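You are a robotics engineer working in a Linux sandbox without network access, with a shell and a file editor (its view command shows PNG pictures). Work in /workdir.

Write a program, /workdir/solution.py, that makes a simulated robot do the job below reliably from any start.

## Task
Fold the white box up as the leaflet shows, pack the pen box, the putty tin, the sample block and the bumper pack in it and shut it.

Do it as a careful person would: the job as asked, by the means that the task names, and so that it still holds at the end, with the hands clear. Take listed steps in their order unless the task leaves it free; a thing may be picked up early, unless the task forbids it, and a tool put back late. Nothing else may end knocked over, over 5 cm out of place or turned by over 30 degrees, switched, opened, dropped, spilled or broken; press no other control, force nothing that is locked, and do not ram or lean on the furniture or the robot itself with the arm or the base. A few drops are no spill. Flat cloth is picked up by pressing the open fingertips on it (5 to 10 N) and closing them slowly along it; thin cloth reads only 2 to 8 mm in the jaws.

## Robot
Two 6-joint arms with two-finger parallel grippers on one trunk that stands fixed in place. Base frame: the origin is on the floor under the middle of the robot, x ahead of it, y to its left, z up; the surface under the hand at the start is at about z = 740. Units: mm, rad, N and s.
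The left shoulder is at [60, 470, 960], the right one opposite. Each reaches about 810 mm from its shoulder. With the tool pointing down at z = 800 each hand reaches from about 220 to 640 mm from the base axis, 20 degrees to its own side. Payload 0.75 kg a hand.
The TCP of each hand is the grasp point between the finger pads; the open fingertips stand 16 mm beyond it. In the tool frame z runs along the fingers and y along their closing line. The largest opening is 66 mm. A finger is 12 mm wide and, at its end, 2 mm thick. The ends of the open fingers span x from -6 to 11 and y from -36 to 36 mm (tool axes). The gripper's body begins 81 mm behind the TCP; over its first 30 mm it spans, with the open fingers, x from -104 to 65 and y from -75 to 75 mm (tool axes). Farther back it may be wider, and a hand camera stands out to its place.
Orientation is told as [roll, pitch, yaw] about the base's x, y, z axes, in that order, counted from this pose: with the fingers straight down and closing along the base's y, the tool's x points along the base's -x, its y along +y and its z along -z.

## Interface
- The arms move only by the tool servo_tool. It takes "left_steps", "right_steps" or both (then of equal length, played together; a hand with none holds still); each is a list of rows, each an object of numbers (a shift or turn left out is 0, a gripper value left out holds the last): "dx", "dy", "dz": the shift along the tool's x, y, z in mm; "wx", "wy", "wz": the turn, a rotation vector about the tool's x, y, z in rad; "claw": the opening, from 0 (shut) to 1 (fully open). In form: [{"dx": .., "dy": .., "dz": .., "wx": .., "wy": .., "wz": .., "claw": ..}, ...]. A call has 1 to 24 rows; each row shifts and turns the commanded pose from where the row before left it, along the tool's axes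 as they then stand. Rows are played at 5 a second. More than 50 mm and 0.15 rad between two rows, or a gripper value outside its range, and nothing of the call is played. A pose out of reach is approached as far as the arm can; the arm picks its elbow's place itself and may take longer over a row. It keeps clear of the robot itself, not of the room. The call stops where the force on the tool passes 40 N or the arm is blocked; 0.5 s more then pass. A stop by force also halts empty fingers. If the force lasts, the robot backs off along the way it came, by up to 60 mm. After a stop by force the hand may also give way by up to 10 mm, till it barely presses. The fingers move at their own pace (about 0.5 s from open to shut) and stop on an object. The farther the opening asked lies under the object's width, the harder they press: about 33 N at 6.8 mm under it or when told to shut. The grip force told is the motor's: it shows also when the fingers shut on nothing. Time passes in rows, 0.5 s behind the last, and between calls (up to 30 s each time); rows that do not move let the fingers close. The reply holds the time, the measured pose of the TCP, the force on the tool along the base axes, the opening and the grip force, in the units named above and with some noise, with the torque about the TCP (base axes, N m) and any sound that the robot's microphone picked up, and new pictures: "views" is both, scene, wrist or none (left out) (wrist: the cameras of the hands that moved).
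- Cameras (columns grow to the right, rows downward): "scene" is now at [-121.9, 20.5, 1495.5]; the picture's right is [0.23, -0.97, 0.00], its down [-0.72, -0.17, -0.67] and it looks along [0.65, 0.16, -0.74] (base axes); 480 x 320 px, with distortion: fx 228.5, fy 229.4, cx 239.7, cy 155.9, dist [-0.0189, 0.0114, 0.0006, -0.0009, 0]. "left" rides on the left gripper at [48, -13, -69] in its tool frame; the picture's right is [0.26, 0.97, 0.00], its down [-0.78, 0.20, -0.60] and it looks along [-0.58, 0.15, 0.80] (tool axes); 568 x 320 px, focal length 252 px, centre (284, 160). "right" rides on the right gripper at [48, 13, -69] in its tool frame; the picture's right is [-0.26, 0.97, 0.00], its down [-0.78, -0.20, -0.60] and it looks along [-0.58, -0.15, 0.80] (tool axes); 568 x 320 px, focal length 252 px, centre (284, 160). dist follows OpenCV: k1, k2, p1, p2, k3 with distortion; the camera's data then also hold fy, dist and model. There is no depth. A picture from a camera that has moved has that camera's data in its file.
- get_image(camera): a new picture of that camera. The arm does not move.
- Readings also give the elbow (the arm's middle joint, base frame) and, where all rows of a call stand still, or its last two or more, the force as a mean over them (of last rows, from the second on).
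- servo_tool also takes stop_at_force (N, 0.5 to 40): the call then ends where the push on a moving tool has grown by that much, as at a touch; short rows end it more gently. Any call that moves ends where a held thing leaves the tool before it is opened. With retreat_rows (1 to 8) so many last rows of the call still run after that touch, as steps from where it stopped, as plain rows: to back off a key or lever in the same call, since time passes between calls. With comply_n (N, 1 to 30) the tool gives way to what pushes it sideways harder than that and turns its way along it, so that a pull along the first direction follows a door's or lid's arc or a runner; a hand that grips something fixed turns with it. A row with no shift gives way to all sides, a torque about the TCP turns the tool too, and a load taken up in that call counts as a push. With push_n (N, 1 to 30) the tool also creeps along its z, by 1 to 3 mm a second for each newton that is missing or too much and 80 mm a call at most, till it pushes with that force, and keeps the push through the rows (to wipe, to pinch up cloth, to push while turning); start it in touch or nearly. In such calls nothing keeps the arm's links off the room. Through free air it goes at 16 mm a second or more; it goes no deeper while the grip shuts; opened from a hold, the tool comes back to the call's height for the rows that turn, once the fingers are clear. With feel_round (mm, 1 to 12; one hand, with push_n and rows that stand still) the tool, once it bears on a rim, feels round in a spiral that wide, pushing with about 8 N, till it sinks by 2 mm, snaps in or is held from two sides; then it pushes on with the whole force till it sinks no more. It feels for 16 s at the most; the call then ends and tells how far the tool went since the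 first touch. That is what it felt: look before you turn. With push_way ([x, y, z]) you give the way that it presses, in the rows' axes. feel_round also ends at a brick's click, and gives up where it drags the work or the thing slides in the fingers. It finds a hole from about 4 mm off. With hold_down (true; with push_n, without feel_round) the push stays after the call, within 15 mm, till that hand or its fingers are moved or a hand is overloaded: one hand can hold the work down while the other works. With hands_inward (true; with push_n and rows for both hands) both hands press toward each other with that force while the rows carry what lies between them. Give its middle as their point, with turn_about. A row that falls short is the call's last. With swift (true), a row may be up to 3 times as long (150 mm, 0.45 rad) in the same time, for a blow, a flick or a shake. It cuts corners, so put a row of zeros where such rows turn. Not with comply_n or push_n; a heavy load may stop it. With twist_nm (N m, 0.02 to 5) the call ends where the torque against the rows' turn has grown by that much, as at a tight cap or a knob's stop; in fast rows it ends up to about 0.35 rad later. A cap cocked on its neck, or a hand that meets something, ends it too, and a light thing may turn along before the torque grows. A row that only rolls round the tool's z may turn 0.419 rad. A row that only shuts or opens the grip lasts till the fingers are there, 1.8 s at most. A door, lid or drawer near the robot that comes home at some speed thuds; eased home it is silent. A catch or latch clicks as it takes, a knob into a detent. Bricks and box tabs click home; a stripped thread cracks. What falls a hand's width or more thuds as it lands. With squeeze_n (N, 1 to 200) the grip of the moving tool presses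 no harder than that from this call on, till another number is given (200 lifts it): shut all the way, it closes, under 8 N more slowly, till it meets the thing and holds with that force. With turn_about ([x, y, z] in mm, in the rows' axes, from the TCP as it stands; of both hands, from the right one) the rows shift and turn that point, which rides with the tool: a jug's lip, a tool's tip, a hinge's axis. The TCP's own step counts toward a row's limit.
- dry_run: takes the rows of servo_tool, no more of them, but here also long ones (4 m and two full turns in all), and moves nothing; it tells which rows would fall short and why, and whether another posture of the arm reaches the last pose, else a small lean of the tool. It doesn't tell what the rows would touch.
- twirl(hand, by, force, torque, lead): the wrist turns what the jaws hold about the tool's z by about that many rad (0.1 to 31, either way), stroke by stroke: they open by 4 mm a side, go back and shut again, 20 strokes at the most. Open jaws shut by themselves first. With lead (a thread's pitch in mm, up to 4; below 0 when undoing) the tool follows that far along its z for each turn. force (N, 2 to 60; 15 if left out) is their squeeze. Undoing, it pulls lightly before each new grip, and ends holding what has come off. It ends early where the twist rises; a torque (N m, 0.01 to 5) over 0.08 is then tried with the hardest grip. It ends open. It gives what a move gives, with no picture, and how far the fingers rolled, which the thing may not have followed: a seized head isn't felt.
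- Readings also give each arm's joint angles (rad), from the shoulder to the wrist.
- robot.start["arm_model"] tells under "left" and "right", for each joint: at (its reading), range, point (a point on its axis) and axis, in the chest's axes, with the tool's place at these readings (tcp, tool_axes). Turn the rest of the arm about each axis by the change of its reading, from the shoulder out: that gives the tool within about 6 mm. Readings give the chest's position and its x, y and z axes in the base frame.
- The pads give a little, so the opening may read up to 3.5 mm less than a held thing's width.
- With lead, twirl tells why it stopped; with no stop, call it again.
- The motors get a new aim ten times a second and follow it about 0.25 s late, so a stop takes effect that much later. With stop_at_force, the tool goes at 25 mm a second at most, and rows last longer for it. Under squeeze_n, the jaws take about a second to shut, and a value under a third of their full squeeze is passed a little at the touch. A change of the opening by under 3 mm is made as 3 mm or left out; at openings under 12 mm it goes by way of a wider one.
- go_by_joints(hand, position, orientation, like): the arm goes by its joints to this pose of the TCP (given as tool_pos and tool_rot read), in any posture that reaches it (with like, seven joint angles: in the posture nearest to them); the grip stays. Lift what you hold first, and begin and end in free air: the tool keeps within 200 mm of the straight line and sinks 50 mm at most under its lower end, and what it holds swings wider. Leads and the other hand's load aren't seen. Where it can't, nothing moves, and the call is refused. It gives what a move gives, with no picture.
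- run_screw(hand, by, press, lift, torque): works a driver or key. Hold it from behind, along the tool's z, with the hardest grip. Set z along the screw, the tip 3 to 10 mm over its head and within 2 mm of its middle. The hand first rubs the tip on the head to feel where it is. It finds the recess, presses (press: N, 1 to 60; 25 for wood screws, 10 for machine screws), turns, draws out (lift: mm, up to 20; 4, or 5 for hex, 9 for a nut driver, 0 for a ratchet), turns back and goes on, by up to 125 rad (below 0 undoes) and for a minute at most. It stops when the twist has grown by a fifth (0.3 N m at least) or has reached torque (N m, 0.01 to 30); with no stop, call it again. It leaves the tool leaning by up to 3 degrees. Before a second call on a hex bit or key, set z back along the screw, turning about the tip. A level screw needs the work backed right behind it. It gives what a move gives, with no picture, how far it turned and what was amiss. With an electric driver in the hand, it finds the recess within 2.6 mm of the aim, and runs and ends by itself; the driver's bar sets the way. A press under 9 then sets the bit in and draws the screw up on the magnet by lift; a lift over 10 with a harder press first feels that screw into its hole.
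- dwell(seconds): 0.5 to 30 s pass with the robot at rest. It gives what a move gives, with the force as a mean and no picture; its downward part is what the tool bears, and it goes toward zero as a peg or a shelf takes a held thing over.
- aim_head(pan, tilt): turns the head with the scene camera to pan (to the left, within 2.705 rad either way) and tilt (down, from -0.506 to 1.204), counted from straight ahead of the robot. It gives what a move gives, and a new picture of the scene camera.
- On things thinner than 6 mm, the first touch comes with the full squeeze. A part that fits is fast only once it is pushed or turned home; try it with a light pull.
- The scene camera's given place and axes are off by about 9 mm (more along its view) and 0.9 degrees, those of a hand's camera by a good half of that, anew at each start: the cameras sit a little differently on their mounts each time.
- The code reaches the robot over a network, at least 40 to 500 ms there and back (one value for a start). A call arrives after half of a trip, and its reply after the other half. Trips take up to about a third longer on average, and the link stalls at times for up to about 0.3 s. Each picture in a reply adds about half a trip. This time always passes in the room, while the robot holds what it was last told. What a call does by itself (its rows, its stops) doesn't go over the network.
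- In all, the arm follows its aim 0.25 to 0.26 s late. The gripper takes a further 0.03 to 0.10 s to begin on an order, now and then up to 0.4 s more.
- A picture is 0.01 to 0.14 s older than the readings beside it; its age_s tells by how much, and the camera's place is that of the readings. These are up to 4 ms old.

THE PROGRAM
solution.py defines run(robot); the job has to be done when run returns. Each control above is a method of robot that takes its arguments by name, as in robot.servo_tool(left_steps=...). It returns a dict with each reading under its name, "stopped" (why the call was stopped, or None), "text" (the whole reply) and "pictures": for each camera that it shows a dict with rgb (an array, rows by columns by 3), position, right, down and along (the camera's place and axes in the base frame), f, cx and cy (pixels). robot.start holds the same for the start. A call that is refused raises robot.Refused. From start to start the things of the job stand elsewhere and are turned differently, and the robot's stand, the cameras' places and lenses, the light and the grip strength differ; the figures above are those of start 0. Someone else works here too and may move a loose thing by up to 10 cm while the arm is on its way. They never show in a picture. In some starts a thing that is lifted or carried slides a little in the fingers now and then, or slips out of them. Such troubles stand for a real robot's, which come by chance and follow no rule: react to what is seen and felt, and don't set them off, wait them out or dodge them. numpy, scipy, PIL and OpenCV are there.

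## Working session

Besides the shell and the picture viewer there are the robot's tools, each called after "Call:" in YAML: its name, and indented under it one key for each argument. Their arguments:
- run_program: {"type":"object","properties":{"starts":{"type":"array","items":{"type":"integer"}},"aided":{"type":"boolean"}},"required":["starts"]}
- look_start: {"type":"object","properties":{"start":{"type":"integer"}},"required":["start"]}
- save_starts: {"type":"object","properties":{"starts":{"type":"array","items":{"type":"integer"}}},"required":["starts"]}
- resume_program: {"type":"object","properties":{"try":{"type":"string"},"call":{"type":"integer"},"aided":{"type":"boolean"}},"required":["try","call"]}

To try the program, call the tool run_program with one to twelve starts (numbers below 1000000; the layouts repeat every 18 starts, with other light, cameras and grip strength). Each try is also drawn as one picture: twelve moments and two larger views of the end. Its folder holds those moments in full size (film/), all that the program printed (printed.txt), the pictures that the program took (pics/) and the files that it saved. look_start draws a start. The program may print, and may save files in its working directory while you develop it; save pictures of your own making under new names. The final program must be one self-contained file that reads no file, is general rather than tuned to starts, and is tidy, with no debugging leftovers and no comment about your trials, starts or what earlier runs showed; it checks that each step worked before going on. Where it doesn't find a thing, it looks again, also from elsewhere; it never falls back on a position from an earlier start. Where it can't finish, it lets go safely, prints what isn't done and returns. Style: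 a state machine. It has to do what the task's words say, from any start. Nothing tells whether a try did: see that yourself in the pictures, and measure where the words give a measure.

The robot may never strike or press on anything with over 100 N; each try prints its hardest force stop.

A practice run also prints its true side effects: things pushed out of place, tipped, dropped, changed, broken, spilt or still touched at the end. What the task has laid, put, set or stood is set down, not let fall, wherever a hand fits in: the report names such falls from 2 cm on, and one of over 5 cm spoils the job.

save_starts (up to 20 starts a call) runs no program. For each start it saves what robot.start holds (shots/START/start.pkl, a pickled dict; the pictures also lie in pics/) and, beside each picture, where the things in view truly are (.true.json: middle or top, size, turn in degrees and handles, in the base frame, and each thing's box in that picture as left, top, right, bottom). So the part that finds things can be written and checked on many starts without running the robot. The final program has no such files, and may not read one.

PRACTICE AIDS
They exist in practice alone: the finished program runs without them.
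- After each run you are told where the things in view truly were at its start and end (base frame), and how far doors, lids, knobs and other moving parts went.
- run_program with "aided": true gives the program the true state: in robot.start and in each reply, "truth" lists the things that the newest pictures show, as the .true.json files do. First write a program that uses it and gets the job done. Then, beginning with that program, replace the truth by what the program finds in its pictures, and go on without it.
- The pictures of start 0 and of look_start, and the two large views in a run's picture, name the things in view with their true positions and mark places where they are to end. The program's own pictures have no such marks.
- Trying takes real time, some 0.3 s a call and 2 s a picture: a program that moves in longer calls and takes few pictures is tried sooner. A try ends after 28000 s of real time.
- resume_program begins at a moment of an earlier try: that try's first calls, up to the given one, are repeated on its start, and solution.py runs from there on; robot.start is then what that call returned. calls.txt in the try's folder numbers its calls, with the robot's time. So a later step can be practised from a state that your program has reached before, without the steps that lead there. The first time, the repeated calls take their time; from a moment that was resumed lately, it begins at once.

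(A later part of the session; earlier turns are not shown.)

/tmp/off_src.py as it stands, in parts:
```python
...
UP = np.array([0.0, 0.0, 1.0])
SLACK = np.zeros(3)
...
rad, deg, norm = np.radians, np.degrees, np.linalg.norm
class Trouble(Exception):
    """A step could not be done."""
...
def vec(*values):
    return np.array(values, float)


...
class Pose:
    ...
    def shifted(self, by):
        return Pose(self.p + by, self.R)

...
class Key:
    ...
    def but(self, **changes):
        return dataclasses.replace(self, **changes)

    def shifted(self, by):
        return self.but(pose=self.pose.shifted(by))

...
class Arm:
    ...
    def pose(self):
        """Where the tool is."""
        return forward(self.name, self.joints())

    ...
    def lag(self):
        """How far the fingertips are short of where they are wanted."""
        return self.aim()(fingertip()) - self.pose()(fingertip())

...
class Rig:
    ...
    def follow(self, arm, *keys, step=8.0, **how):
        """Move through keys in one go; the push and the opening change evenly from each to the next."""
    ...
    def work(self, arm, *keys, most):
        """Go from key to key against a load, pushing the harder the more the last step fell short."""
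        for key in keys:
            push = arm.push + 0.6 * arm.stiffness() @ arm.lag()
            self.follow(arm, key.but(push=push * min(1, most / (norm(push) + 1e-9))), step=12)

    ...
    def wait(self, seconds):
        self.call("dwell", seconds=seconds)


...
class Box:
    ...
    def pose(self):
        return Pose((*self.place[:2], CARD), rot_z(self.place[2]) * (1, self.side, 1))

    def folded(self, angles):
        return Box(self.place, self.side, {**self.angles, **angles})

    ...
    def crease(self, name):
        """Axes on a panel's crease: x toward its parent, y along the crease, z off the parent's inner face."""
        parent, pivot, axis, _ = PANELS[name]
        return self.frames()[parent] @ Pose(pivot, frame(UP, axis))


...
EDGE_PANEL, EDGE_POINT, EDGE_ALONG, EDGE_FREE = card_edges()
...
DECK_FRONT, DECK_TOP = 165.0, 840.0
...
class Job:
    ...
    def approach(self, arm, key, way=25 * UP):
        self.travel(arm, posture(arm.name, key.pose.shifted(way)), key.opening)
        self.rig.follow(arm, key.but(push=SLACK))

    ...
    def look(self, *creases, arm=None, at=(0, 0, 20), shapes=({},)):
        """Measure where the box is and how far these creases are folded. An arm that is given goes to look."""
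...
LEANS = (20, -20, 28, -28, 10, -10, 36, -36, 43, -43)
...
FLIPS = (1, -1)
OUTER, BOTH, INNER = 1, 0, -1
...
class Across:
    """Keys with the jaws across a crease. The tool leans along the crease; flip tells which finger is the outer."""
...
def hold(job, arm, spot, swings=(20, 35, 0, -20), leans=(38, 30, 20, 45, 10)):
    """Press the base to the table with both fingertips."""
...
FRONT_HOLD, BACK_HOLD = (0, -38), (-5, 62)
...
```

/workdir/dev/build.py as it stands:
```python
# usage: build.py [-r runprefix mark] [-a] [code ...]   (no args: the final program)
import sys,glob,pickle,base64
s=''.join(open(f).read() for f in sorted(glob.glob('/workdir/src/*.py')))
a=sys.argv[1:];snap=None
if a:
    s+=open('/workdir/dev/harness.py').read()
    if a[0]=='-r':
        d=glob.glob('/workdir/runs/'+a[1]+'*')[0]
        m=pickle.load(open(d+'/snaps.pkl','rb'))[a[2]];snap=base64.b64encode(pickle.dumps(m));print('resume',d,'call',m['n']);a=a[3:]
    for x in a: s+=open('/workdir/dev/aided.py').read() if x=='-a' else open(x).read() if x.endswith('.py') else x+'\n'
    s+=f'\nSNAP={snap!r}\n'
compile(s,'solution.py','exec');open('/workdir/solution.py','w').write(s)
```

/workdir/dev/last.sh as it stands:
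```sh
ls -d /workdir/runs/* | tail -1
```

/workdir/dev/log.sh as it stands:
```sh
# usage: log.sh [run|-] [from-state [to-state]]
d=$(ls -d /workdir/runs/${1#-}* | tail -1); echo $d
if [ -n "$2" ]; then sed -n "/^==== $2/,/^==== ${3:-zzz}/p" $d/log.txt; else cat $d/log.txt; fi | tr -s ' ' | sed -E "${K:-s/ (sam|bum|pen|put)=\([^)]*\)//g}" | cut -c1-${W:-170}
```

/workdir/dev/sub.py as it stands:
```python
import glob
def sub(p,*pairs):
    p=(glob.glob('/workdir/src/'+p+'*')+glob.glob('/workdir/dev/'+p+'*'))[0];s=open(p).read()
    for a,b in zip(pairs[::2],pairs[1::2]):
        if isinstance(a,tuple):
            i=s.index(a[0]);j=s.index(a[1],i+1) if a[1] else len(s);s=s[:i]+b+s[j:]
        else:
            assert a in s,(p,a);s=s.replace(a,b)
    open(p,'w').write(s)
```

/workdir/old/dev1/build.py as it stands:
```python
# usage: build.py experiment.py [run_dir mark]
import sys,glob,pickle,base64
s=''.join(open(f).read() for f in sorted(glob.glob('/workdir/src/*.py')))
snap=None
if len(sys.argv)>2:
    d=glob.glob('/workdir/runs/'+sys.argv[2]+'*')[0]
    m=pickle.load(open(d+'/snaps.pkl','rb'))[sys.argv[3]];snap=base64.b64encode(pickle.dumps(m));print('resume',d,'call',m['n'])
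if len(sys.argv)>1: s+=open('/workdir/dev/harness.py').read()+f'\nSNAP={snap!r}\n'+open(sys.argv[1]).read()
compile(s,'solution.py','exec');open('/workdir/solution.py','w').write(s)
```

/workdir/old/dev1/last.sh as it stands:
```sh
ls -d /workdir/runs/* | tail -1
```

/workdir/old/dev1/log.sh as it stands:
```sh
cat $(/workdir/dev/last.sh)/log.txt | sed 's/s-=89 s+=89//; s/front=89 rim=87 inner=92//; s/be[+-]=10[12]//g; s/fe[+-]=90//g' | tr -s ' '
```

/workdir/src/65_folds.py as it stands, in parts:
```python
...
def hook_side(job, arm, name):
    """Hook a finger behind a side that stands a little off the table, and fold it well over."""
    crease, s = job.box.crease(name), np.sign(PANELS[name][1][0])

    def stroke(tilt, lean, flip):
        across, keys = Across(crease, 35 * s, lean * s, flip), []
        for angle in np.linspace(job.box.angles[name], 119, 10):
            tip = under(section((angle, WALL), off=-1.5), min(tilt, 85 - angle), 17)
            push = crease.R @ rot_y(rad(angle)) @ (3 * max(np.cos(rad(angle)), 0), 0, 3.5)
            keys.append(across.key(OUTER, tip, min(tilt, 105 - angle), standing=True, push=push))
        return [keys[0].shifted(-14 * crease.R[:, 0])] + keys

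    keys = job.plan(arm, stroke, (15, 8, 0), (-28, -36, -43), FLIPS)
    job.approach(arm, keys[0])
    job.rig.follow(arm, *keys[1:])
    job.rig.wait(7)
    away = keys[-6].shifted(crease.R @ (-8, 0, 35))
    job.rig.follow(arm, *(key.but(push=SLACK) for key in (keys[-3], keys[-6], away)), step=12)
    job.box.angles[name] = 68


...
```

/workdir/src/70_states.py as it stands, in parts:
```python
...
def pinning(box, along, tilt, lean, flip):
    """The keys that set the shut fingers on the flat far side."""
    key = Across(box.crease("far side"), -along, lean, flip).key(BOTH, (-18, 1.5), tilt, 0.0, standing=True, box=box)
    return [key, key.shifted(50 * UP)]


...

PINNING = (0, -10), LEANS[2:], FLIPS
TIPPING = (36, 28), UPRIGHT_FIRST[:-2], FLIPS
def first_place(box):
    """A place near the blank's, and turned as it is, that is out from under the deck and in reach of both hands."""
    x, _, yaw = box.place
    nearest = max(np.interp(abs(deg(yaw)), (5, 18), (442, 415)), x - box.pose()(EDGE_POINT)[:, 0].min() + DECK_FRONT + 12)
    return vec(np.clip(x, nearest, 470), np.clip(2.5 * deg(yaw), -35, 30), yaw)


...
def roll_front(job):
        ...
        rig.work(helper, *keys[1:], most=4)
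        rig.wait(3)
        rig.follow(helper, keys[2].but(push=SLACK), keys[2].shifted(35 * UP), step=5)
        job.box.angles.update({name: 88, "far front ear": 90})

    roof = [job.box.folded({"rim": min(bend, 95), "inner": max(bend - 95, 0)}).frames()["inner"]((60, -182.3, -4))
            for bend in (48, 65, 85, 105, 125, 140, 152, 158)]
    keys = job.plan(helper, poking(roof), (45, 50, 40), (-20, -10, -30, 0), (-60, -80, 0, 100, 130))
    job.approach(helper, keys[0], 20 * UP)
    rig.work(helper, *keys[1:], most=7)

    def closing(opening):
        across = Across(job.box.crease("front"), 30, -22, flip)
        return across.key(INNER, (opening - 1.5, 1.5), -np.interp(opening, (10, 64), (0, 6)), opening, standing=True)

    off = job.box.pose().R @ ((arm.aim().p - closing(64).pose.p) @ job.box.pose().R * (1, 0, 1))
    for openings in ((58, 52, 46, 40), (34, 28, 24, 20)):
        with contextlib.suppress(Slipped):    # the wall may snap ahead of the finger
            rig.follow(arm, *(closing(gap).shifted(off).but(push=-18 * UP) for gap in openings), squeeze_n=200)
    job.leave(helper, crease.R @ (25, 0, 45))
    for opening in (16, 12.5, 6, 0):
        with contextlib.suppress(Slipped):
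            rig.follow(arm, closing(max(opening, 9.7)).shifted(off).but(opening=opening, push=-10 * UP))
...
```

```bash
cd /workdir; for d in runs/107*; do echo $(basename $d) $(sed -n '/^==== stand_sides/,/^==== roll_front/p' $d/log.txt | grep -v look | grep -oE "^==== [a-z]+|fs=[0-9]+" | tr -d '=' | sed 's/fs//' | uniq | tr '\n' ' '); done; bash dev/log.sh 107_start50 fold_front_ears crease_rim | cut -c1-130
```

```text
107_start25 stand 18 114 115 67 fold 67 80 79 67 crease 67 roll 67
107_start34 stand 21 110 114 67 fold 67 75 74 67 crease 67 roll 67
107_start37 stand 21 115 117 69 fold 69 79 69 crease 69 68 roll 68
107_start42 stand 19 113 115 116 68 fold 68 64 63 crease 63 roll 63
107_start43 stand 18 113 115 116 68 fold 68 64 62 crease 62 roll 62
107_start44 stand 20 110 114 116 68 fold 68 76 75 68 crease 68 roll 68
107_start45 stand 20 106 113 114 66 fold 66 65 63 61 crease 61 roll 61
107_start46 stand 20 116 68 fold 68 67 65 63 crease 63 roll 63
107_start47 stand 21 117 68 fold 68 67 65 64 crease 64 roll 64
107_start49 stand 18 112 116 68 fold 68 66 64 62 crease 62 roll 62
107_start50 stand 19 112 113 66 fold 66 62 61 crease 61 roll 61
107_start51 stand 20 111 113 66 fold 66 74 66 crease 66 roll 66
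/workdir/runs/107_start50
==== fold_front_ears call 179 t 350 ns=72 fs=66 B=(417,-17,y-1,t0)
 best r fold_ear.stroke [] 1.0
 180 R22 -120,-109,71 e0,1,0 F2,3,-2 o0 g26 
 181 R3 -136,-124,61 e0,0,-1 F3,3,-2 o0 g26 
 182 R6 -125,-122,24 e-3,2,4 F-7,-8,12 o0 g25 
 183 R11 -68,-79,39 e-1,0,1 P-1,1,0 F-3,-4,0 o0 g26 ns=76 nfe=121 B=(416,-17,y-1,t0)
 184 dwell [r F-1,-4,1] ns=72 nfe=119
 185 R9 -96,-126,76 e0,0,0 F3,2,-1 o0 g26 ns=69 nfe=68
 best r fold_ear.stroke [] 1.0
 186 R10 143,-126,61 e2,-2,2 F-6,-3,1 o0 g26 
 187 R6 126,-125,18 e2,-1,1 F1,0,2 o0 g26 ffe=2 B=(416,-16,y-1,t0)
 188 R11 71,-77,40 e0,2,0 P1,1,0 F-4,-3,1 o0 g26 fs=62 ffe=120
 189 dwell ffe=121
 190 R9 104,-124,75 e0,2,0 F1,0,-1 o0 g26 fs=61 ffe=69
 191 R11 37,-187,161 e2,-1,1 F1,1,-2 o65 g0 
 look s101 e-0.5,-0.5,-0.2 
==== crease_rim call 195 t 390 ns=69 fs=61 nfe=68 ffe=69 B=(416,-16,y-1,t0)
```

```bash
cd /workdir; bash dev/log.sh 107_start34 lock_front fold_back_ears | sed -n '53,140p' | cut -c1-130 | grep -E "=|click"; grep -h "^==== lock_front " runs/10[37]*/log.txt | grep -oE "rim=[0-9]+ inner=[0-9]+" | tr '\n' ';'
```

```text
 359 R10 -30,-90,42 e0,0,0 F3,4,-2 o66 g0 inner=107
 360 L7 -86,62,6 e-8,4,0 P0,0,-25 F-6,7,30 o28 g2 [r F2,2,-2] ns=92 B=(406,-2,y0,t0)
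 363 R4 -31,-80,40 e-1,1,-1 P0,1,-1 F-2,-3,1 o66 g0 [l F-6,7,26] B=(406,-3,y0,t0)
 369 L9 -98,59,10 e1,1,-1 F2,-3,-2 o66 g0 [r F0,-1,27] ns=88 rim=69
 380 L1 104,61,38 e4,1,2 F7,-6,-2 o0 g17 fs=92
 383 dwell [l F8,-3,1] B=(406,-2,y0,t0)
 384 L10 111,60,69 e0,0,-2 F-1,-1,-3 o0 g17 fs=88
 392 L1 -99,59,36 e-3,-1,0 P1,-1,-1 F-6,6,4 o0 g16 ns=92
 395 L11 -111,59,71 e0,-1,0 F1,-1,-2 o0 g16 ns=88
 406 R4 -24,-74,5 e0,6,2 P0,0,-18 F2,5,19 o43 g7 [l F-3,5,2] rim=70 inner=92 B=(406,0,y0,t0)
 407 R4 -25,-83,4 e-1,7,2 P0,0,-18 F4,6,18 o23 g7 front=88 rim=73 inner=90 B=(406,1,y-1,t0)
 409 R1 -26,-88,5 e-2,4,3 P0,0,-10 F1,4,5 o17 g2 front=89 rim=74 inner=96 B=(405,-1,y-1,t0)
 410 R1 -26,-89,4 e-3,4,2 P0,0,-10 F1,6,6 o15 g9 rim=73 inner=99 B=(405,-1,y0,t0)
 411 R1 -26,-92,5 e-2,3,3 P0,0,-10 F2,6,4 o9 g12 front=90 rim=71 inner=109
 412 R1 -26,-92,5 e-2,3,3 P0,0,-10 F1,5,5 o9 g11 rim=72
 413 dwell [r F2,5,4] inner=108
 414 R4 -23,-93,6 e1,2,4 F-1,-1,-1 o33 g0 ns=89 fs=89 rim=76 inner=103 B=(406,4,y0,t0)
 415 R7 -24,-95,62 e0,0,0 F0,1,-2 o33 g0 ns=88 fs=88 rim=77 inner=102
==== lock_front+ call 416 t 792 ns=88 fs=88 nfe=90 ffe=90 front=90 rim=77 inner=102 B=(406,4,y0,t0)
 424 R4 1,-97,18 e1,-3,-3 F-1,-1,1 o9 g14 ns=89 fs=89 rim=78 B=(407,-1,y0,t0)
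 425 dwell rim=79
 426 R2 1,-96,16 e1,-3,-3 P0,0,-16 F0,1,15 o9 g13 heard: click, click rim=80 inner=100
 427 R4 -5,-103,3 e-5,-10,-16 P0,0,-16 F1,0,8 o30 g0 inner=99
 432 R4 -1,-91,50 e-1,-2,-2 P0,0,-24 F2,1,23 o0 g17 rim=90 inner=90
 433 R1 -1,-91,50 e-1,-2,-2 P0,0,-28 F2,3,25 o0 g16 inner=89
 434 R7 2,-89,92 e2,0,0 F0,-1,-3 o0 g16 front=89
rim=80 inner=99;rim=73 inner=106;rim=80 inner=99;rim=78 inner=101;rim=78 inner=101;rim=80 inner=99;rim=80 inner=99;rim=76 inner=103;rim=80 inner=99;rim=70 inner=108;rim=80 inner=99;rim=78 inner=101;rim=79 inner=100;rim=77 inner=102;rim=80 inner=99;rim=70 inner=108;rim=80 inner=99;rim=73 inner=106;rim=78 inner=100;
```

```bash
cd /workdir; for d in runs/10[37]*; do echo $(basename $d) $(awk '/poking.<lambda> \[(45|50|40), -[0-9]+, /{f=1;n=0;next} f&&/ R[0-9]+ /{f=0;printf "| "} f&&/ P/{printf "%s ",$4}' $d/log.txt); done
```

```text
103_start25
103_start31 e0,-1,2 e0,-1,0 e1,-1,2 e2,1,3 e2,1,1 e2,2,1 e2,1,0 |
103_start34
103_start35 e-2,0,-2 e-2,-2,3 e-1,-2,6 e1,-1,6 e1,0,5 e2,-1,4 e2,0,1 |
103_start37 |
103_start38 e-1,-1,0 e-1,-1,2 e-2,-1,3 e2,-1,5 e2,1,4 e3,0,2 e2,0,1 |
103_start39 e-2,-3,1 e-2,-1,2 e0,0,2 e3,1,5 e2,1,3 e2,1,-1 e2,2,2 |
103_start40 e-1,-1,0 e-1,-1,2 e0,-1,5 e2,1,4 e2,1,3 e2,2,1 e2,1,1 |
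103_start41 e0,0,0 e-1,-1,3 e0,-1,3 e2,0,3 e2,1,2 e2,1,2 e2,0,2 |
103_start42
103_start45
103_start48 e-1,-1,0 e-1,-2,2 e0,-1,4 e1,0,5 e1,1,3 e1,0,2 e2,1,2 |
107_start25 e-2,-1,0 e-1,0,1 e1,0,2 e3,1,2 e3,3,2 e3,3,0 e2,2,0 |
107_start34 e-2,-1,0 e0,-2,2 e0,-1,4 e3,-1,5 e3,1,5 e3,0,5 e3,2,-1 | e0,-1,0 e0,1,-1 e1,0,0 e-1,1,0 e0,0,1 e1,0,0 e1,0,0 |
107_start37 |
107_start42 e0,-2,1 e-1,-3,1 e1,-4,9 e2,-2,9 e6,-1,16 e11,0,21 e13,1,24 | e0,0,1 e0,-2,5 e1,-4,11 e5,-5,17 e8,-3,20 e8,-1,13 e8,2,8 |
107_start43 e0,-3,4 e0,-3,6 e1,-4,12 e4,-2,14 e8,-2,20 e10,-2,24 e11,-1,25 |
107_start44 e-1,-2,0 e-2,-2,1 e0,-2,4 e2,0,4 e2,2,4 e3,2,3 e2,2,3 |
107_start45 e3,1,2 e3,-1,8 e3,1,3 e2,1,2 e1,2,-2 e2,3,-3 e2,3,-3 |
107_start46 e-1,-3,2 e-1,-2,1 e-1,-2,1 e2,2,3 e3,2,1 e3,3,-2 e4,3,0 |
107_start47 e-1,-1,0 e-2,-1,2 e1,-1,3 e4,0,4 e4,0,5 e4,1,3 e4,2,-1 |
107_start49 e-1,-2,3 e-1,-2,2 e0,-2,3 e0,-1,4 e0,1,3 e1,0,1 e0,0,1 |
107_start50 e1,1,0 e0,-1,2 e0,0,2 e2,0,3 e1,0,2 e2,1,1 e2,0,1 |
107_start51 e-1,-2,-1 e-1,-1,2 e1,-1,3 e3,1,6 e2,2,3 e3,2,3 e3,2,1 |
```

```bash
cd /workdir; bash dev/log.sh 107_start42 roll_front lock_front | sed -n '89,190p' | cut -c1-130 | grep -E "=|click|look|best"
```

```text
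 look s92 e1.2,0.2,-0.4 nfe:88/77 ffe:90/72 rim:70/62 inner:5/16
 look s96 e1.1,0.1,-0.4 nfe:88/77 ffe:90/72 inner:10/16
 look s88 e1.2,0.2,-0.3 nfe:88/77 ffe:90/72 rim:57/62 inner:36/16
 look s80 e1.2,-0.2,-0.3 nfe:88/77 ffe:90/72 rim:72/62 inner:98/16
 best l roll_front.clamping [-36, 1] 1.0
 look s44 e0.5,-0.3,-0.5 nfe:88/77
 look s44 e0.4,-0.2,-0.5 nfe:88/77
 best r roll_front.raising [-1] 0.9
 350 R14 -29,-125,116 e1,0,1 F-4,-2,0 o66 g0 ffe=71
 351 R5 -30,-126,80 e0,-1,0 F0,0,1 o66 g0 B=(408,-6,y2,t0)
 352 R2 -27,-110,51 e3,5,8 F-3,-2,11 o66 g1 ns=60 fs=69 nfe=102 ffe=95 front=62 inner=20
 353 R2 -28,-91,45 e2,2,2 P1,1,-5 F-3,-2,7 o66 g2 ns=67 fs=75 nfe=130 ffe=121 front=79
 354 R2 -28,-90,45 e2,1,2 P0,-1,-5 F-2,-3,8 o66 g1 ns=69 fs=76 nfe=135 ffe=125 front=81
 355 L7 -85,60,5 e-7,4,-1 P0,0,-22 F-4,5,27 o26 g0 [r F-1,-1,7] ns=88 fs=77 nfe=89 B=(407,-5,y3,t0)
 356 R4 -28,-81,43 e2,-1,2 P-1,-1,-5 F-2,-3,10 o66 g0 [l F-4,4,27] fs=87 nfe=92 ffe=143 front=91
 357 R4 -26,-77,46 e4,-3,7 P0,-1,-6 F-8,-10,20 o65 g0 fs=92 nfe=93 ffe=148 inner=21
 358 R3 -31,-74,31 e-1,-6,-6 P1,1,-6 F-2,-3,2 o66 g0 fs=71 nfe=88 ffe=98 front=77 inner=17
 359 R2 -30,-71,30 e0,-5,-5 P1,2,-4 F-2,-6,0 o66 g1 nfe=89 ffe=103 front=82
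 360 R6 -27,-69,6 e3,-3,0 P1,2,-22 F1,-2,20 o66 g0 fs=70 ffe=105 front=84 inner=16
 361 R4 -28,-67,5 e2,-1,-1 P0,1,-24 F6,3,22 o60 g8 nfe=90 ffe=112 front=90
 362 R1 -27,-67,5 e3,-1,-1 P0,1,-30 F5,3,27 o60 g9 fs=71 ffe=114
 363 L9 -98,56,11 e0,-1,0 F1,-4,-3 o66 g0 [r F4,3,28] ns=81 nfe=98 front=91
 367 get_image rim=50
 look s32 e-1.2,1.1,-0.6 nfe:91/98 ffe:105/114
 look s31 e-1.0,1.9,-0.4 nfe:90/98 ffe:105/114
 best l roll_front.poking.<lambda> [20, 0, 0] 1.0
 371 L2 120,59,38 e1,-1,2 F5,-4,-2 o0 g26 nfe=99 front=92
 372 L1 113,59,40 e2,-1,4 P0,0,-1 F7,-5,-1 o0 g26 fs=79 ffe=103
 373 L1 111,59,42 e6,-1,6 P0,-1,-2 F8,-5,1 o0 g26 fs=82 nfe=98 ffe=99 front=91
 374 L1 105,60,41 e4,0,5 P-1,0,-3 F7,-5,2 o0 g26 [r F4,-1,29] fs=90 nfe=97 ffe=91 front=90
 375 L1 103,60,42 e7,0,6 P-1,0,-4 F9,-6,1 o0 g26 fs=92 ffe=90
 378 L10 111,60,71 e-1,0,0 F0,-1,-2 o0 g26 fs=88
 best l roll_front.poking.<lambda> [20, 0, -45] 1.0
 381 L2 -119,59,35 e0,-1,-1 F-1,3,2 o0 g25 B=(406,-5,y3,t0)
 383 L1 -107,59,37 e-2,-1,1 F-3,4,4 o0 g26 [r F5,0,26] fs=87
 384 L1 -103,59,37 e-3,-1,1 P1,-1,-1 F-4,6,6 o0 g26 ns=86 nfe=93
 385 L1 -100,58,37 e-3,-2,1 P2,-1,-2 F-5,6,6 o0 g26 ns=90 nfe=90
 386 L1 -98,59,37 e-2,-1,1 P2,-1,-3 F-5,3,6 o0 g26 ns=91 ffe=91
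 387 dwell [l F-6,4,7] ns=92
 388 L11 -113,60,71 e-1,0,0 F1,0,-3 o0 g26 [r F2,1,28] ns=87 fs=81 ffe=97
 best l roll_front.poking.<lambda> [50, -30, -60] 0.47
 389 L20 57,-73,98 e-3,-1,1 F-3,3,1 o0 g26 nfe=91
 390 L3 57,-74,79 e-3,-2,2 F-2,3,2 o0 g26 ns=81 nfe=98 ffe=98 front=91 rim=49
 391 L1 60,-65,70 e0,0,1 P2,-2,-1 F1,-2,2 o0 g26 nfe=99 front=92 rim=48 inner=18
 392 L2 60,-62,62 e0,-2,5 P2,-3,-2 F-1,1,4 o0 g26 [r F4,1,26] nfe=98 front=91 rim=46 inner=31
 393 L1 61,-64,56 e1,-4,11 P3,-3,-4 F-4,3,9 o0 g26 ns=82 fs=82 rim=47 inner=37
 394 L1 65,-68,52 e5,-5,17 P3,-4,-5 F-4,8,12 o0 g26 ns=83 fs=83 rim=49 inner=43
 395 L1 68,-71,48 e8,-3,20 P2,-3,-6 F-2,6,15 o0 g26 nfe=96 ffe=96 rim=46 inner=59
 396 L1 68,-74,37 e8,-1,13 P1,-3,-6 F-3,5,13 o0 g25 [r F3,-0,28] ns=86 fs=86 nfe=94 ffe=94 rim=58 inner=73
 397 L1 68,-73,30 e8,2,8 P1,-2,-7 F-1,5,10 o0 g26 nfe=93 ffe=93 rim=61 inner=80
 398 R5 -26,-77,3 e1,3,0 P0,0,-18 F4,5,17 o42 g6 [l F-1,4,7] ns=88 fs=88 nfe=92 ffe=92 front=90 rim=82 inner=69 B=(407,-4,y2,t0)
 399 R4 -26,-86,2 e1,4,0 P0,0,-18 F6,7,16 o22 g11 ns=89 fs=89 nfe=90 ffe=90 front=89 rim=85 inner=80 B=(406,-3,y2,t0)
 400 L6 60,-49,67 e0,1,0 F3,-3,-3 o0 g26 [r F6,6,17] rim=84 inner=81
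 401 R1 -30,-91,3 e-3,0,1 P0,0,-10 F3,5,4 o18 g9 ns=88 fs=88 rim=77 inner=93 B=(403,-8,y2,t0)
 402 R1 -31,-93,3 e-4,0,1 P0,0,-10 F-1,2,4 o14 g10 rim=71 inner=102
 403 R1 -30,-94,3 e-3,0,1 P0,0,-10 F2,3,6 o8 g24 front=90 inner=109 B=(403,-6,y2,t0)
 406 R4 -27,-92,7 e0,3,5 F-1,-1,-2 o33 g0 ns=89 fs=89 rim=76 inner=103 B=(404,-3,y2,t0)
 407 R7 -27,-95,62 e0,-1,0 F-1,-1,-2 o33 g0 ns=88 fs=88 rim=78 inner=101
==== lock_front call 408 t 772 ns=88 fs=88 nfe=90 ffe=90 front=90 rim=78 inner=101 B=(404,-3,y2,t0)
```

```bash
cd /workdir/dev; python3 - <<'E'
from sub import sub
sub('70_',
'''    """The keys that set the shut fingers on the flat far side."""
    key = Across(box.crease("far side"), -along, lean, flip).key(BOTH, (-18, 1.5), tilt, 0.0, standing=True, box=box)
''','''    """The keys that set the shut fingers on the flat far side, clear of the base when that is tipped up."""
    tipped = box.folded({"base": 42, "far side": 42})
    across = Across(box.crease("far side"), -along, lean, flip)
    key = across.key(BOTH, (-18, 1.5), tilt, 0.0, standing=True, box=tipped)
''',
'PINNING = (0, -10), LEANS[2:], FLIPS','PINNING = (0, -4, -8, -12), LEANS[2:4] + LEANS[6:] + LEANS[:2], FLIPS',
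'''    nearest = max(np.interp(abs(deg(yaw)), (5, 18), (442, 415)), x - box.pose()(EDGE_POINT)[:, 0].min() + DECK_FRONT + 12)
    return vec(np.clip(x, nearest, 470), np.clip(2.5 * deg(yaw), -35, 30), yaw)''',
'''    reachable = np.clip(x, np.interp(abs(deg(yaw)), (5, 18), (442, 415)), 452)
    uncovered = x - box.pose()(EDGE_POINT)[:, 0].min() + DECK_FRONT + 12
    return vec(max(reachable, uncovered), np.clip(2.5 * deg(yaw), -35, 30), yaw)''',
'''    job.approach(helper, keys[0], 20 * UP)
    rig.work(helper, *keys[1:], most=7)
''','''    job.approach(helper, keys[0], 20 * UP)
    for key in keys[1:]:
        rig.work(helper, key, most=7)
        if norm(helper.lag()) > 15:
            rig.follow(helper, keys[0].but(push=SLACK).shifted(20 * UP))
            raise Trouble("an ear is in the way of the inner wall")
''')
sub('65_','np.linspace(job.box.angles[name], 119, 10)','np.linspace(job.box.angles[name], 124, 10)',
'min(tilt, 105 - angle), standing','np.clip(105 - angle, -14, tilt), standing',
'''    job.rig.follow(arm, *keys[1:])
    job.rig.wait(7)
    away''','''    job.rig.follow(arm, *keys[1:])
    job.rig.work(arm, keys[-1], keys[-1], most=8)
    job.rig.wait(7)
    away''')
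E
cd ..; python3 dev/build.py -r 107_start43 stand_sides "DEV.stop='fold_back_ears'"
```

```text
resume /workdir/runs/107_start43 call 133
```

Call:
resume_program:
  try: "runs/107_start43"
  call: 133
  aided: true

```text
start 43: the program ran to its end; ended at 670 s after 205 calls; force stops 0; side effects: none; picture: runs/108_start43/film.png
truly, at the start (base frame, mm): white box middle [451.0, 83.0, 741.0], turned 4.0 degrees; pen box middle [373.0, 570.0, 750.0], turned -3.0 degrees; white box inside top [451.0, 85.0, 743.0], turned 4.0 degrees; putty tin middle [581.0, 472.0, 750.0], turned 105.0 degrees; sample block middle [383.0, -263.0, 749.0], turned 127.0 degrees; bumper pack middle [561.0, -231.0, 750.0], turned -160.0 degrees; white box lid middle [435.0, 320.0, 741.0], turned to 0.0 degrees (shut 90.0, open 0.0); white box lid flap middle [428.0, 431.0, 741.0], turned to 0.0 degrees (shut 90.0, open 0.0); white box right lid wing middle [541.0, 330.0, 741.0], turned to 0.0 degrees (shut 90.0, open 0.0); white box left front ear middle [344.0, -47.0, 741.0], turned to -0.0 degrees (shut 90.0, open 0.0); white box left lid wing middle [329.0, 316.0, 741.0], turned to 0.0 degrees (shut 90.0, open 0.0); white box back wall middle [443.0, 204.0, 741.0], turned to -0.0 degrees (shut 90.0, open 0.0); white box left side middle [335.0, 75.0, 741.0], turned to 0.0 degrees (shut 90.0, open 0.0); white box right back ear middle [559.0, 211.0, 741.0], turned to 0.0 degrees (shut 90.0, open 0.0); white box front wall middle [459.0, -38.0, 741.0], turned to -0.0 degrees (shut 90.0, open 0.0); white box wall top middle [461.0, -66.0, 741.0], turned to -0.0 degrees (shut 90.0, open 0.0)
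truly, at the end (base frame, mm): white box middle [417.0, -7.0, 742.0], turned 1.0 degrees; pen box middle [373.0, 570.0, 750.0], turned -3.0 degrees; white box inside top [417.0, -5.0, 743.0], turned 1.0 degrees; putty tin middle [581.0, 472.0, 750.0], turned 105.0 degrees; sample block middle [385.0, -346.0, 749.0], turned -180.0 degrees; bumper pack middle [562.0, -325.0, 750.0], turned -180.0 degrees; white box wall top middle [418.0, -101.0, 791.0], turned to 90.5 degrees (shut 90.0, open 0.0); white box inner wall middle [418.0, -97.0, 766.0], turned to 88.7 degrees (shut 90.0, open 0.0); white box front wall middle [418.0, -104.0, 766.0], turned to 89.4 degrees (shut 90.0, open 0.0); white box left front ear middle [355.0, -101.0, 766.0], turned to 89.6 degrees (shut 90.0, open 0.0); white box left back ear middle [324.0, 113.0, 766.0], turned to -0.2 degrees (shut 90.0, open 0.0); white box left side middle [325.0, -8.0, 766.0], turned to 89.2 degrees (shut 90.0, open 0.0); white box right side middle [509.0, -6.0, 766.0], turned to 89.2 degrees (shut 90.0, open 0.0); white box back wall middle [416.0, 114.0, 742.0], turned to -0.1 degrees (shut 90.0, open 0.0); white box right back ear middle [508.0, 115.0, 766.0], turned to 0.0 degrees (shut 90.0, open 0.0); white box lid middle [415.0, 230.0, 741.0], turned to 0.1 degrees (shut 90.0, open 0.0)
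truly, parts that move: white box lid turns from 90 (shut) to 0 (open) degrees: 0 at the start, 0 to 0.6 on the way, 0.1 at the end; white box lid flap turns from 90 (shut) to 0 (open) degrees: 0 at the start, 0 to 0 on the way, 0 at the end; white box right lid wing turns from 90 (shut) to 0 (open) degrees: 0 at the start, 0 to 1.4 on the way, 1.3 at the end; white box left front ear turns from 90 (shut) to 0 (open) degrees: -0 at the start, -0.3 to 131.8 on the way, 89.6 at the end; white box left lid wing turns from 90 (shut) to 0 (open) degrees: 0 at the start, 0 to 0.1 on the way, 0 at the end; white box back wall turns from 90 (shut) to 0 (open) degrees: -0 at the start, -0.4 to 11.4 on the way, -0.1 at the end; white box left side turns from 90 (shut) to 0 (open) degrees: 0 at the start, 0 to 101.5 on the way, 89.2 at the end; white box right back ear turns from 90 (shut) to 0 (open) degrees: 0 at the start, 0 to 0.3 on the way, 0 at the end
```

```bash
cd /workdir; bash dev/log.sh 108 | cut -c1-130 | awk '/hook_side/{n=10} n-->0 || /====/'; bash dev/log.sh 108 roll_front lock_front | grep -E "ns=|fs=" | cut -c1-130 | tail -16
```

```text
 best r hook_side.stroke [8, -43, 1] 1.0
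 143 R13 -118,-32,34 e-2,0,0 F-2,-2,2 o66 g0 
 144 R4 -118,-30,9 e-1,1,-1 F-2,-2,3 o66 g0 
 145 R22 -51,-26,33 e-4,6,4 P3,0,-1 F-8,-1,5 o66 g1 ns=100 B=(466,-12,y1,t0)
 146 R3 -51,-25,28 e-9,7,4 P3,0,-2 F-12,-5,9 o66 g1 ns=101
 147 R1 -51,-25,28 e-9,7,4 P6,2,-5 F-16,-6,13 o66 g2 [l F6,-5,28] 
 148 R1 -50,-24,28 e-8,7,5 P5,2,-5 F-12,-5,11 o66 g1 ns=102
 149 dwell [l F4,-2,30] [r F-11,-5,11] B=(467,-11,y2,t0)
 150 R14 -84,-32,69 e0,-1,-1 F3,2,-3 o66 g0 ns=59
 151 R11 2,-198,163 e1,-2,-1 F0,0,-3 o66 g0 
 best r hook_side.stroke [0, -28, 1] 1.0
 175 R22 92,-25,72 e2,-1,0 F-6,-5,1 o66 g0 
 176 R5 118,-30,28 e1,0,-1 F-5,-4,2 o66 g0 
 177 R4 120,-30,7 e2,1,3 F-3,-3,1 o66 g0 
 178 R22 45,-29,28 e3,2,6 P-3,0,-2 F8,3,1 o66 g1 fs=116
 179 R1 41,-29,23 e-1,1,1 P-3,0,-4 F1,0,8 o66 g0 fs=125
 180 R1 40,-30,21 e-2,1,-1 P-2,1,-5 F2,1,6 o66 g0 fs=129 ffe=0
 181 dwell [r F2,1,6] fs=131
 182 R12 84,-31,63 e-2,0,-1 F-1,0,-2 o66 g0 [l F2,-2,27] fs=77
 183 R6 51,-74,185 e1,0,1 F2,1,-2 o66 g0 
==== fold_front_ears call 187 t 387 ns=59 fs=77 B=(418,-10,y0,t0)
==== crease_rim call 203 t 428 ns=59 fs=77 nfe=76 ffe=72 B=(417,-9,y0,t0)
==== roll_front call 242 t 502 ns=56 fs=75 nfe=76 ffe=72 front=17 rim=60 B=(419,-7,y1,t0)
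==== lock_front call 312 t 616 ns=88 fs=89 nfe=90 ffe=90 front=90 rim=78 inner=101 B=(416,-5,y0,t0)
==== fold_back_ears call 338 t 670 ns=89 fs=89 nfe=90 ffe=90 front=89 rim=90 inner=89 B=(417,-7,y1,t0)
 287 L1 -107,58,38 e-1,-2,2 P1,-1,-2 F-5,4,5 o0 g20 ns=83 nfe=96
 288 L1 -101,58,37 e-1,-2,1 P2,-2,-3 F-5,5,6 o0 g19 ns=89 nfe=90
 289 L1 -99,57,37 e-2,-3,1 P2,-1,-3 F-7,5,7 o0 g19 ns=92
 292 L11 -113,61,71 e-1,1,0 F0,0,-3 o0 g19 [r F2,-0,26] ns=88
 293 L21 59,-75,96 e-1,-3,0 F-5,3,2 o0 g19 ns=87 nfe=91
 294 L3 58,-76,81 e-2,-3,4 F-4,5,5 o0 g19 ns=80 nfe=98 rim=50
 295 L1 58,-70,73 e-2,-5,4 P0,1,-1 F3,-5,4 o0 g19 ns=81 ffe=91 front=91 inner=14
 296 L2 58,-62,58 e-2,-2,2 P-2,4,0 F1,-4,3 o0 g19 ns=84 nfe=102 ffe=92 rim=70 inner=9
 297 L1 58,-61,49 e-2,-1,4 P-1,3,-1 F-5,3,7 o0 g19 ns=89 nfe=103 rim=83 inner=10
 298 L2 63,-64,43 e3,-1,9 P2,-1,-5 F-6,6,11 o0 g19 ns=92 fs=89 nfe=102 front=90 rim=91 inner=12
 300 L1 63,-71,28 e3,1,4 P3,-4,-5 F-5,6,8 o0 g20 ns=90 fs=90 nfe=92 ffe=90 rim=98 inner=41 B=(417,-4,y1,t0)
 305 R1 -28,-88,3 e-1,4,1 P0,0,-10 F1,3,7 o22 g22 ns=89 fs=89 rim=85 inner=80 B=(416,-5,y0,t0)
 306 R1 -28,-90,4 e-1,3,2 P0,0,-10 F1,4,8 o17 g14 ns=88 fs=88 rim=75 inner=95
 310 R4 -26,-92,5 e1,2,3 F0,0,0 o32 g0 ns=89 fs=89 rim=77 inner=102
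 311 R6 -25,-95,62 e1,0,0 F-1,0,-2 o32 g0 ns=88 rim=78 inner=101
==== lock_front call 312 t 616 ns=88 fs=89 nfe=90 ffe=90 front=90 rim=78 inner=101 B=(416,-5,y0,t0)
```

```bash
cd /workdir/dev; python3 - <<'E'
from sub import sub
sub('70_','''            hold(job, holder, BACK_HOLD)
            job.look(name, arm''','''            hold(job, holder, BACK_HOLD if name == "far side" else FAR_HOLD)
            job.look(name, arm''','FRONT_HOLD, BACK_HOLD = (0, -38), (-5, 62)','FRONT_HOLD, BACK_HOLD, FAR_HOLD = (0, -38), (-5, 62), (40, 62)')
sub('65_','''    job.rig.work(arm, keys[-1], keys[-1], most=8)
    job.rig.wait(7)
    away''','''    job.rig.wait(7)
    away''')
E
cd ..; python3 dev/build.py -r 107_start43 stand_sides "DEV.stop='crease_rim'"; cat src/75* src/35*
```

```text
resume /workdir/runs/107_start43 call 133


# ---------------------------------------------------------------- states: getting ready and packing

SLOTS = {"sample block": (-38, -38, 0), "bumper pack": (45, -38, 0), "pen box": (0, 59, 0), "putty tin": (0, 17, 90)}
SQUEEZE = 10


def gripping(thing, opening, lean, flip=1, spin=0, sideways=0):
    """The key with the jaws across a thing's width and the fingertips a little above its foot."""
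    R = (thing.pose.R @ rot_z(rad(spin)) @ turn(vec(rad(sideways), 0, 0))
         @ frame(vec(np.sin(rad(lean)), 0, -np.cos(rad(lean))), vec(0, flip, 0)))
    return tip_at(thing.pose((6.5 - thing.size[2] / 2 + opening / 2 * abs(rad(sideways))) * UP), R, opening=opening)


def finger_room(job, thing, key):
    """How far the backs of the fingers at a thing stay from the box and the other things."""
    back = FINGER_BACK + (0, key.opening / 2, 0)
    return job.clearance(key.pose(np.vstack([back, back * (1, -1, 1)])), thing.name)


def plan_carry(job, arm, thing, goal):
    """The keys at which an arm takes a thing and sets it down, or None if it can't."""
    def stroke(sideways, lean, spin, flip, end):
        take = gripping(thing, min(thing.size[1] + 24, JAW), lean, flip, spin, sideways)
        put = gripping(goal, thing.size[1] + 8, lean, flip, end)
        return [take, put, take.drawn(55), put.shifted(80 * UP)] if finger_room(job, thing, take) > 7 else []

    _, option = job.obstacles(arm).easiest(stroke, (
        (0, 7, -7, 14, -14), (20, 28, 12, 35, 0, 42), range(0, 360, 30 if thing.round else 180), FLIPS, (0, 180)))
    return option and stroke(*option)[:2]


def draw_out(job, arm, thing):
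    """Drag a thing that can't be gripped where it lies to where it is easier to reach and has more room."""
    spine = thing.balls()[:, :3]

    def merit(shift):
        room = [min(job.clearance(spine + part * shift, thing.name), 70) for part in (0.25, 0.5, 0.75, 1)]
        return min(room) + room[-1] - abs(norm((thing.pose.p + shift - SHOULDER[arm.name])[:2]) - 430)

    shift = max((rot_z(rad(way)) @ (far, 0, 0) for way in range(0, 360, 15) for far in (35, 80)), key=merit)
    drag(job, arm, [spine[np.argmax(spine @ shift)] + thing.size[2] / 2 * UP], shift, 7, 0.0)
    job.things[thing.name] = Thing(thing.name, thing.pose.shifted(shift))


def take_up(job, name, goal):
    """Look at a thing, grip it and lift it. Returns the arm and the key at which that sets it down at a goal."""
    rig, before = job.rig, np.zeros(3)
    for _ in range(5):
        arm = job.nearer(job.things[name].pose.p)
        thing = job.look_at(arm, name)
        keys = plan_carry(job, arm, thing, goal)
        if not keys:
            draw_out(job, arm, thing)
            continue
        take, put = keys
        job.travel(arm, posture(arm.name, take.drawn(55).pose), take.opening)
        seen = find_thing(job.view(arm), name, thing) or (norm(thing.pose.p - before) < 5 and thing)
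        before = thing.pose.p
        if seen:
            break
    else:
        raise Trouble(f"the {name} can't be got at")
    take = Key(seen.pose @ thing.pose.inverse() @ take.pose)
    rig.follow(arm, take.drawn(30), take)
    rig.grip(arm, 0.0, SQUEEZE)
    rig.wait(1)
    require(-5 < arm.opening() - thing.size[1] < 4, f"the {name} is not in the jaws")
    del job.things[name]
    arm.load = Thing(name, put.pose.inverse() @ goal.pose)
    rig.follow(arm, arm.key().shifted(60 * UP), step=12)
    return arm, put


def carry(job, name, goal):
    """Take a thing from where it is and set it down at a goal. Returns the arm that did it."""
    rig, (arm, put) = job.rig, take_up(job, name, goal)
    pose = put.pose
    job.travel(arm, posture(arm.name, pose.shifted(80 * UP)), 0.0)
    if lies_in_box(job, goal):
        in_box = job.box.pose().inverse() @ pose
        job.look()
        pose = job.box.pose() @ in_box
    rig.follow(arm, Key(pose).shifted(70 * UP), Key(pose).shifted(12 * UP))
    rig.follow(arm, Key(pose.shifted(arm.lag() * (1, 1, 0) + UP)), step=4)
    rig.follow(arm, arm.key(push=-7 * UP))
    arm.load, job.things[name] = None, Thing(name, pose @ arm.load.pose)
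    rig.grip(arm, put.opening)
    job.leave(arm, 75 * UP)
    return arm


def survey(job):
    """Find the blank, and learn the arms' and the cameras' errors from pictures of it."""
    rig = job.rig
    for arm in job.arms:
        rig.anchor(arm, REST[arm.name])
    for pan, tilt in (0.0, 0.85), (0.3, 0.95), (-0.3, 0.95):
        rig.call("aim_head", pan=pan, tilt=tilt)
        views = [job.view()]
        job.box, job.leaflet = find_blank(views[0]), find_leaflet(views[0])
        if job.box and job.leaflet:
            break
    else:
        raise Trouble("the flat box and its leaflet are not to be seen")
    job.find_things(*SIZES)
    for arm in job.arms:
        for q in survey_postures(arm, job.box, job.obstacles(arm)):
            with contextlib.suppress(rig.robot.Refused):
                job.travel(arm, q)
                views.append(job.view(arm))
        job.rest(arm)
    job.head_errors, job.box = calibrate(views + [job.view()], job.arms, job.box)
    job.leaflet = find_leaflet(job.view()) or job.leaflet
    foot = job.leaflet((0, 0, 0))[0] - 150 * abs(job.leaflet.R[1, 0])
    job.station = vec(np.clip(foot - 225, 405, 420), -15 * job.box.side, 0)
    return clear_table


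def in_the_way(job, first, points):
    """Whether the blank, on its way by the first place to its station, or a hand at its edges comes to these points."""
    for place in [*np.linspace(job.box.place, first, 6), *np.linspace(first, job.station, 10)]:
        local = job.box.moved(place).pose().back(points)
        if any((inside_by(outline, local) > -25).any() for _, _, _, outline in PANELS.values()):
            return True
    x, y = abs(local[:, 0]), local[:, 1]
    pried = norm(job.box.moved(first).pose().back(points) - (-150, 15, 0), axis=1) < 65
    return bool((pried | ((x < 70) & (y > -285) & (y < 455)) | ((x < 175) & (y > -200) & (y < 330))).any())


def apart(job, thing, gap):
    """Whether a thing would lie at least so far from the others."""
    return all(min(other.distance(thing.rim()).min(), thing.distance(other.rim()).min(),
                   thing.distance(other.balls()[:, :3]).min() - other.size[1] / 2) > gap
               for other in job.things.values() if other.name != thing.name)


def clear_table(job):
    """Set aside those of the four things that lie where the box will be folded, or are hard to reach."""
    job.find_blank()
    job.find_things(*SIZES)
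    first = first_place(job.box)
    for name, thing in list(job.things.items()):
        if in_the_way(job, first, thing.rim()) or min(norm(thing.pose.p - p) for p in SHOULDER.values()) > 635:
            side = np.sign(thing.pose.p[1])
            places = [lying(name, x, side * y, 0) for x in range(380, 601, 20) for y in range(330, 551, 20)]
            free = [place for place in places
                    if apart(job, place, 40) and not in_the_way(job, first, place.rim() - (0, 20 * side, 0))]
            require(free, f"there is no room to set the {name} aside")
            job.rest(carry(job, name, min(free, key=lambda place: norm(place.pose.p - thing.pose.p))))
            return clear_table
    return bring_blank


def lies_in_box(job, thing, margin=79):
    """Whether a thing lies on the box's floor, clear of where wings and flap come down."""
    return bool((abs(job.box.pose().back(thing.rim())[:, :2]) < margin).all())


def slot_for(job, name):
    """The free place in the box that is nearest to a thing's own, with room for the fingers if that can be had."""
    x, y, yaw = SLOTS[name]
    shifts = sorted(itertools.product(range(-96, 97, 4), range(-128, 129, 4), (0, 90)), key=norm)
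    for gap, room in (6, 2.5), (2, 2.5), (2, 0):
        for dx, dy, turned in shifts:
            middle = job.box.pose()((x + dx, (y + dy) * job.box.side, 0))
            slot = lying(name, *middle[:2], job.box.place[2] + rad(yaw + turned), TABLE + 3)
            if (lies_in_box(job, slot, 76) and apart(job, slot, gap)
                    and all(finger_room(job, slot, gripping(slot, slot.size[1] + 8, lean)) >= room for lean in (20, -20))):
                return slot
    raise Trouble(f"there is no room in the box for the {name}")


def pack(job):
    front, back = job.hands()
    job.rest(front)
    job.look(arm=back, at=(0, 20, 20))
    job.rest(back)
    names = [name for name in SLOTS if name not in job.packed]
    job.find_things(*names)
    for name in names:
        arm = carry(job, name, slot_for(job, name))
        require(lies_in_box(job, job.look_at(arm, name)), f"the {name} doesn't lie in the box")
        job.packed.add(name)
    return stand_lid


# ---------------------------------------------------------------- the things

SIZES = {"sample block": vec(75, 45, 19), "bumper pack": vec(60, 40, 20),
         "pen box": vec(115, 20, 20), "putty tin": vec(50, 50, 20)}


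class Thing:
    """One of the things to pack. Its pose is that of its middle, with x along its length."""

    def __init__(self, name, pose):
        self.name, self.pose, self.size = name, pose, SIZES[name]
        self.round = name == "putty tin"

    def place(self):
        return vec(*self.pose.p[:2], np.arctan2(self.pose.R[1, 0], self.pose.R[0, 0]))

    def distance(self, points):
        return norm(np.maximum(abs(self.pose.back(points)) - self.size / 2, 0), axis=-1)

    def rim(self, level=1.0):
        """Points round its top (level 1) or its foot (level -1), anticlockwise."""
        if self.round:
            flat = np.array([(np.cos(a), np.sin(a)) for a in rad(np.arange(0, 360, 15))])
        else:
            flat = vec((1, 1), (-1, 1), (-1, -1), (1, -1))
        return self.pose(np.column_stack([flat, np.full(len(flat), level)]) * self.size / 2)

    def balls(self):
        length, width, _ = self.size
        return np.array([(*self.pose((x, 0, 0)), 0.7 * width) for x in np.linspace(-1, 1, 5) * (length - width) / 2])


def lying(name, x, y, yaw, floor=TABLE):
    return Thing(name, Pose((x, y, floor + SIZES[name][2] / 2), rot_z(yaw)))
```

Call:
resume_program:
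  try: "runs/107_start43"
  call: 133
  aided: true

```text
start 43: the program ran to its end; ended at 427 s after 68 calls; force stops 0; side effects: kit box is still touched; picture: runs/109_start43/film.png
truly, at the start (base frame, mm): white box middle [451.0, 83.0, 741.0], turned 4.0 degrees; pen box middle [373.0, 570.0, 750.0], turned -3.0 degrees; white box inside top [451.0, 85.0, 743.0], turned 4.0 degrees; putty tin middle [581.0, 472.0, 750.0], turned 105.0 degrees; sample block middle [383.0, -263.0, 749.0], turned 127.0 degrees; bumper pack middle [561.0, -231.0, 750.0], turned -160.0 degrees; white box lid middle [435.0, 320.0, 741.0], turned to 0.0 degrees (shut 90.0, open 0.0); white box lid flap middle [428.0, 431.0, 741.0], turned to 0.0 degrees (shut 90.0, open 0.0); white box right lid wing middle [541.0, 330.0, 741.0], turned to 0.0 degrees (shut 90.0, open 0.0); white box left front ear middle [344.0, -47.0, 741.0], turned to -0.0 degrees (shut 90.0, open 0.0); white box left lid wing middle [329.0, 316.0, 741.0], turned to 0.0 degrees (shut 90.0, open 0.0); white box back wall middle [443.0, 204.0, 741.0], turned to -0.0 degrees (shut 90.0, open 0.0); white box left side middle [335.0, 75.0, 741.0], turned to 0.0 degrees (shut 90.0, open 0.0); white box right back ear middle [559.0, 211.0, 741.0], turned to 0.0 degrees (shut 90.0, open 0.0); white box front wall middle [459.0, -38.0, 741.0], turned to -0.0 degrees (shut 90.0, open 0.0); white box wall top middle [461.0, -66.0, 741.0], turned to -0.0 degrees (shut 90.0, open 0.0)
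truly, at the end (base frame, mm): white box middle [417.0, -10.0, 741.0], turned 0.0 degrees; pen box middle [373.0, 570.0, 750.0], turned -3.0 degrees; white box inside top [417.0, -8.0, 743.0], turned 0.0 degrees; sample block middle [385.0, -346.0, 749.0], turned -180.0 degrees; bumper pack middle [562.0, -325.0, 750.0], turned -180.0 degrees; white box back wall middle [417.0, 111.0, 741.0], turned to 0.0 degrees (shut 90.0, open 0.0); white box left side middle [315.0, -10.0, 764.0], turned to 66.3 degrees (shut 90.0, open 0.0); white box left back ear middle [315.0, 111.0, 764.0], turned to -0.2 degrees (shut 90.0, open 0.0); white box right side middle [520.0, -10.0, 763.0], turned to 62.9 degrees (shut 90.0, open 0.0); white box right back ear middle [519.0, 111.0, 763.0], turned to 0.3 degrees (shut 90.0, open 0.0); white box left front ear middle [342.0, -109.0, 775.0], turned to 79.1 degrees (shut 90.0, open 0.0); white box lid middle [417.0, 227.0, 741.0], turned to -0.0 degrees (shut 90.0, open 0.0); white box front wall middle [417.0, -131.0, 742.0], turned to 0.3 degrees (shut 90.0, open 0.0); white box right front ear middle [495.0, -114.0, 776.0], turned to 68.9 degrees (shut 90.0, open 0.0); white box wall top middle [417.0, -159.0, 742.0], turned to -0.0 degrees (shut 90.0, open 0.0); white box inner wall middle [417.0, -187.0, 742.0], turned to -0.0 degrees (shut 90.0, open 0.0)
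truly, parts that move: white box lid turns from 90 (shut) to 0 (open) degrees: 0 at the start, 0 to 0 on the way, -0 at the end; white box lid flap turns from 90 (shut) to 0 (open) degrees: 0 at the start, 0 to 0 on the way, 0 at the end; white box right lid wing turns from 90 (shut) to 0 (open) degrees: 0 at the start, 0 to 1.4 on the way, 1.4 at the end; white box left front ear turns from 90 (shut) to 0 (open) degrees: -0 at the start, -0.3 to 135.9 on the way, 79.1 at the end; white box left lid wing turns from 90 (shut) to 0 (open) degrees: 0 at the start, 0 to 0 on the way, 0 at the end; white box back wall turns from 90 (shut) to 0 (open) degrees: -0 at the start, -0.2 to 0.1 on the way, 0 at the end; white box left side turns from 90 (shut) to 0 (open) degrees: 0 at the start, 0 to 113.7 on the way, 66.3 at the end; white box right back ear turns from 90 (shut) to 0 (open) degrees: 0 at the start, 0 to 0.3 on the way, 0.3 at the end
```

```bash
cd /workdir; bash dev/log.sh 109 | cut -c1-130 | awk '/hook_side/{n=9} n-->0 || /====/'
```

```text
 best r hook_side.stroke [8, -43, 1] 1.0
 142 R13 -117,-30,36 e0,2,1 F-2,-1,3 o66 g0 
 143 R4 -118,-30,10 e-2,1,1 F-2,-1,3 o66 g0 
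 144 R22 -51,-26,32 e-5,6,4 P3,0,-1 F-8,-1,5 o66 g2 ns=100 B=(467,-11,y1,t0)
 145 R3 -44,-27,27 e-2,5,4 P3,0,-2 F-7,-2,6 o66 g1 [l F3,-2,27] ns=111
 146 dwell [r F-6,1,5] ns=114
 147 R14 -85,-32,70 e-1,-1,-1 F2,3,-2 o66 g0 ns=66
 148 R11 3,-198,165 e2,-2,0 F2,0,-2 o66 g0 
 look s88 e-0.8,-0.4,0.1 
 best r hook_side.stroke [0, -28, 1] 1.0
 173 R22 92,-25,75 e2,-1,2 F-4,-3,1 o66 g0 B=(418,-10,y0,t0)
 174 R5 118,-31,29 e1,0,0 F-6,-4,1 o66 g0 
 175 R4 118,-31,4 e0,0,0 F-6,-4,2 o66 g0 
 176 R22 44,-28,28 e2,3,6 P-3,0,-2 F7,3,1 o66 g0 [l F3,-4,30] fs=116
 177 dwell [r F6,2,-1] fs=117 B=(417,-10,y0,t0)
 178 R12 87,-30,64 e1,0,0 F0,1,-2 o66 g0 fs=68
 179 R6 50,-74,184 e-1,-1,0 F0,0,-2 o66 g0 
 look s81 e-0.1,0.5,-0.0 
==== fold_front_ears call 183 t 383 ns=66 fs=68 B=(417,-10,y0,t0)
==== crease_rim call 201 t 426 ns=66 fs=63 nfe=79 ffe=69 B=(417,-10,y0,t0)
```

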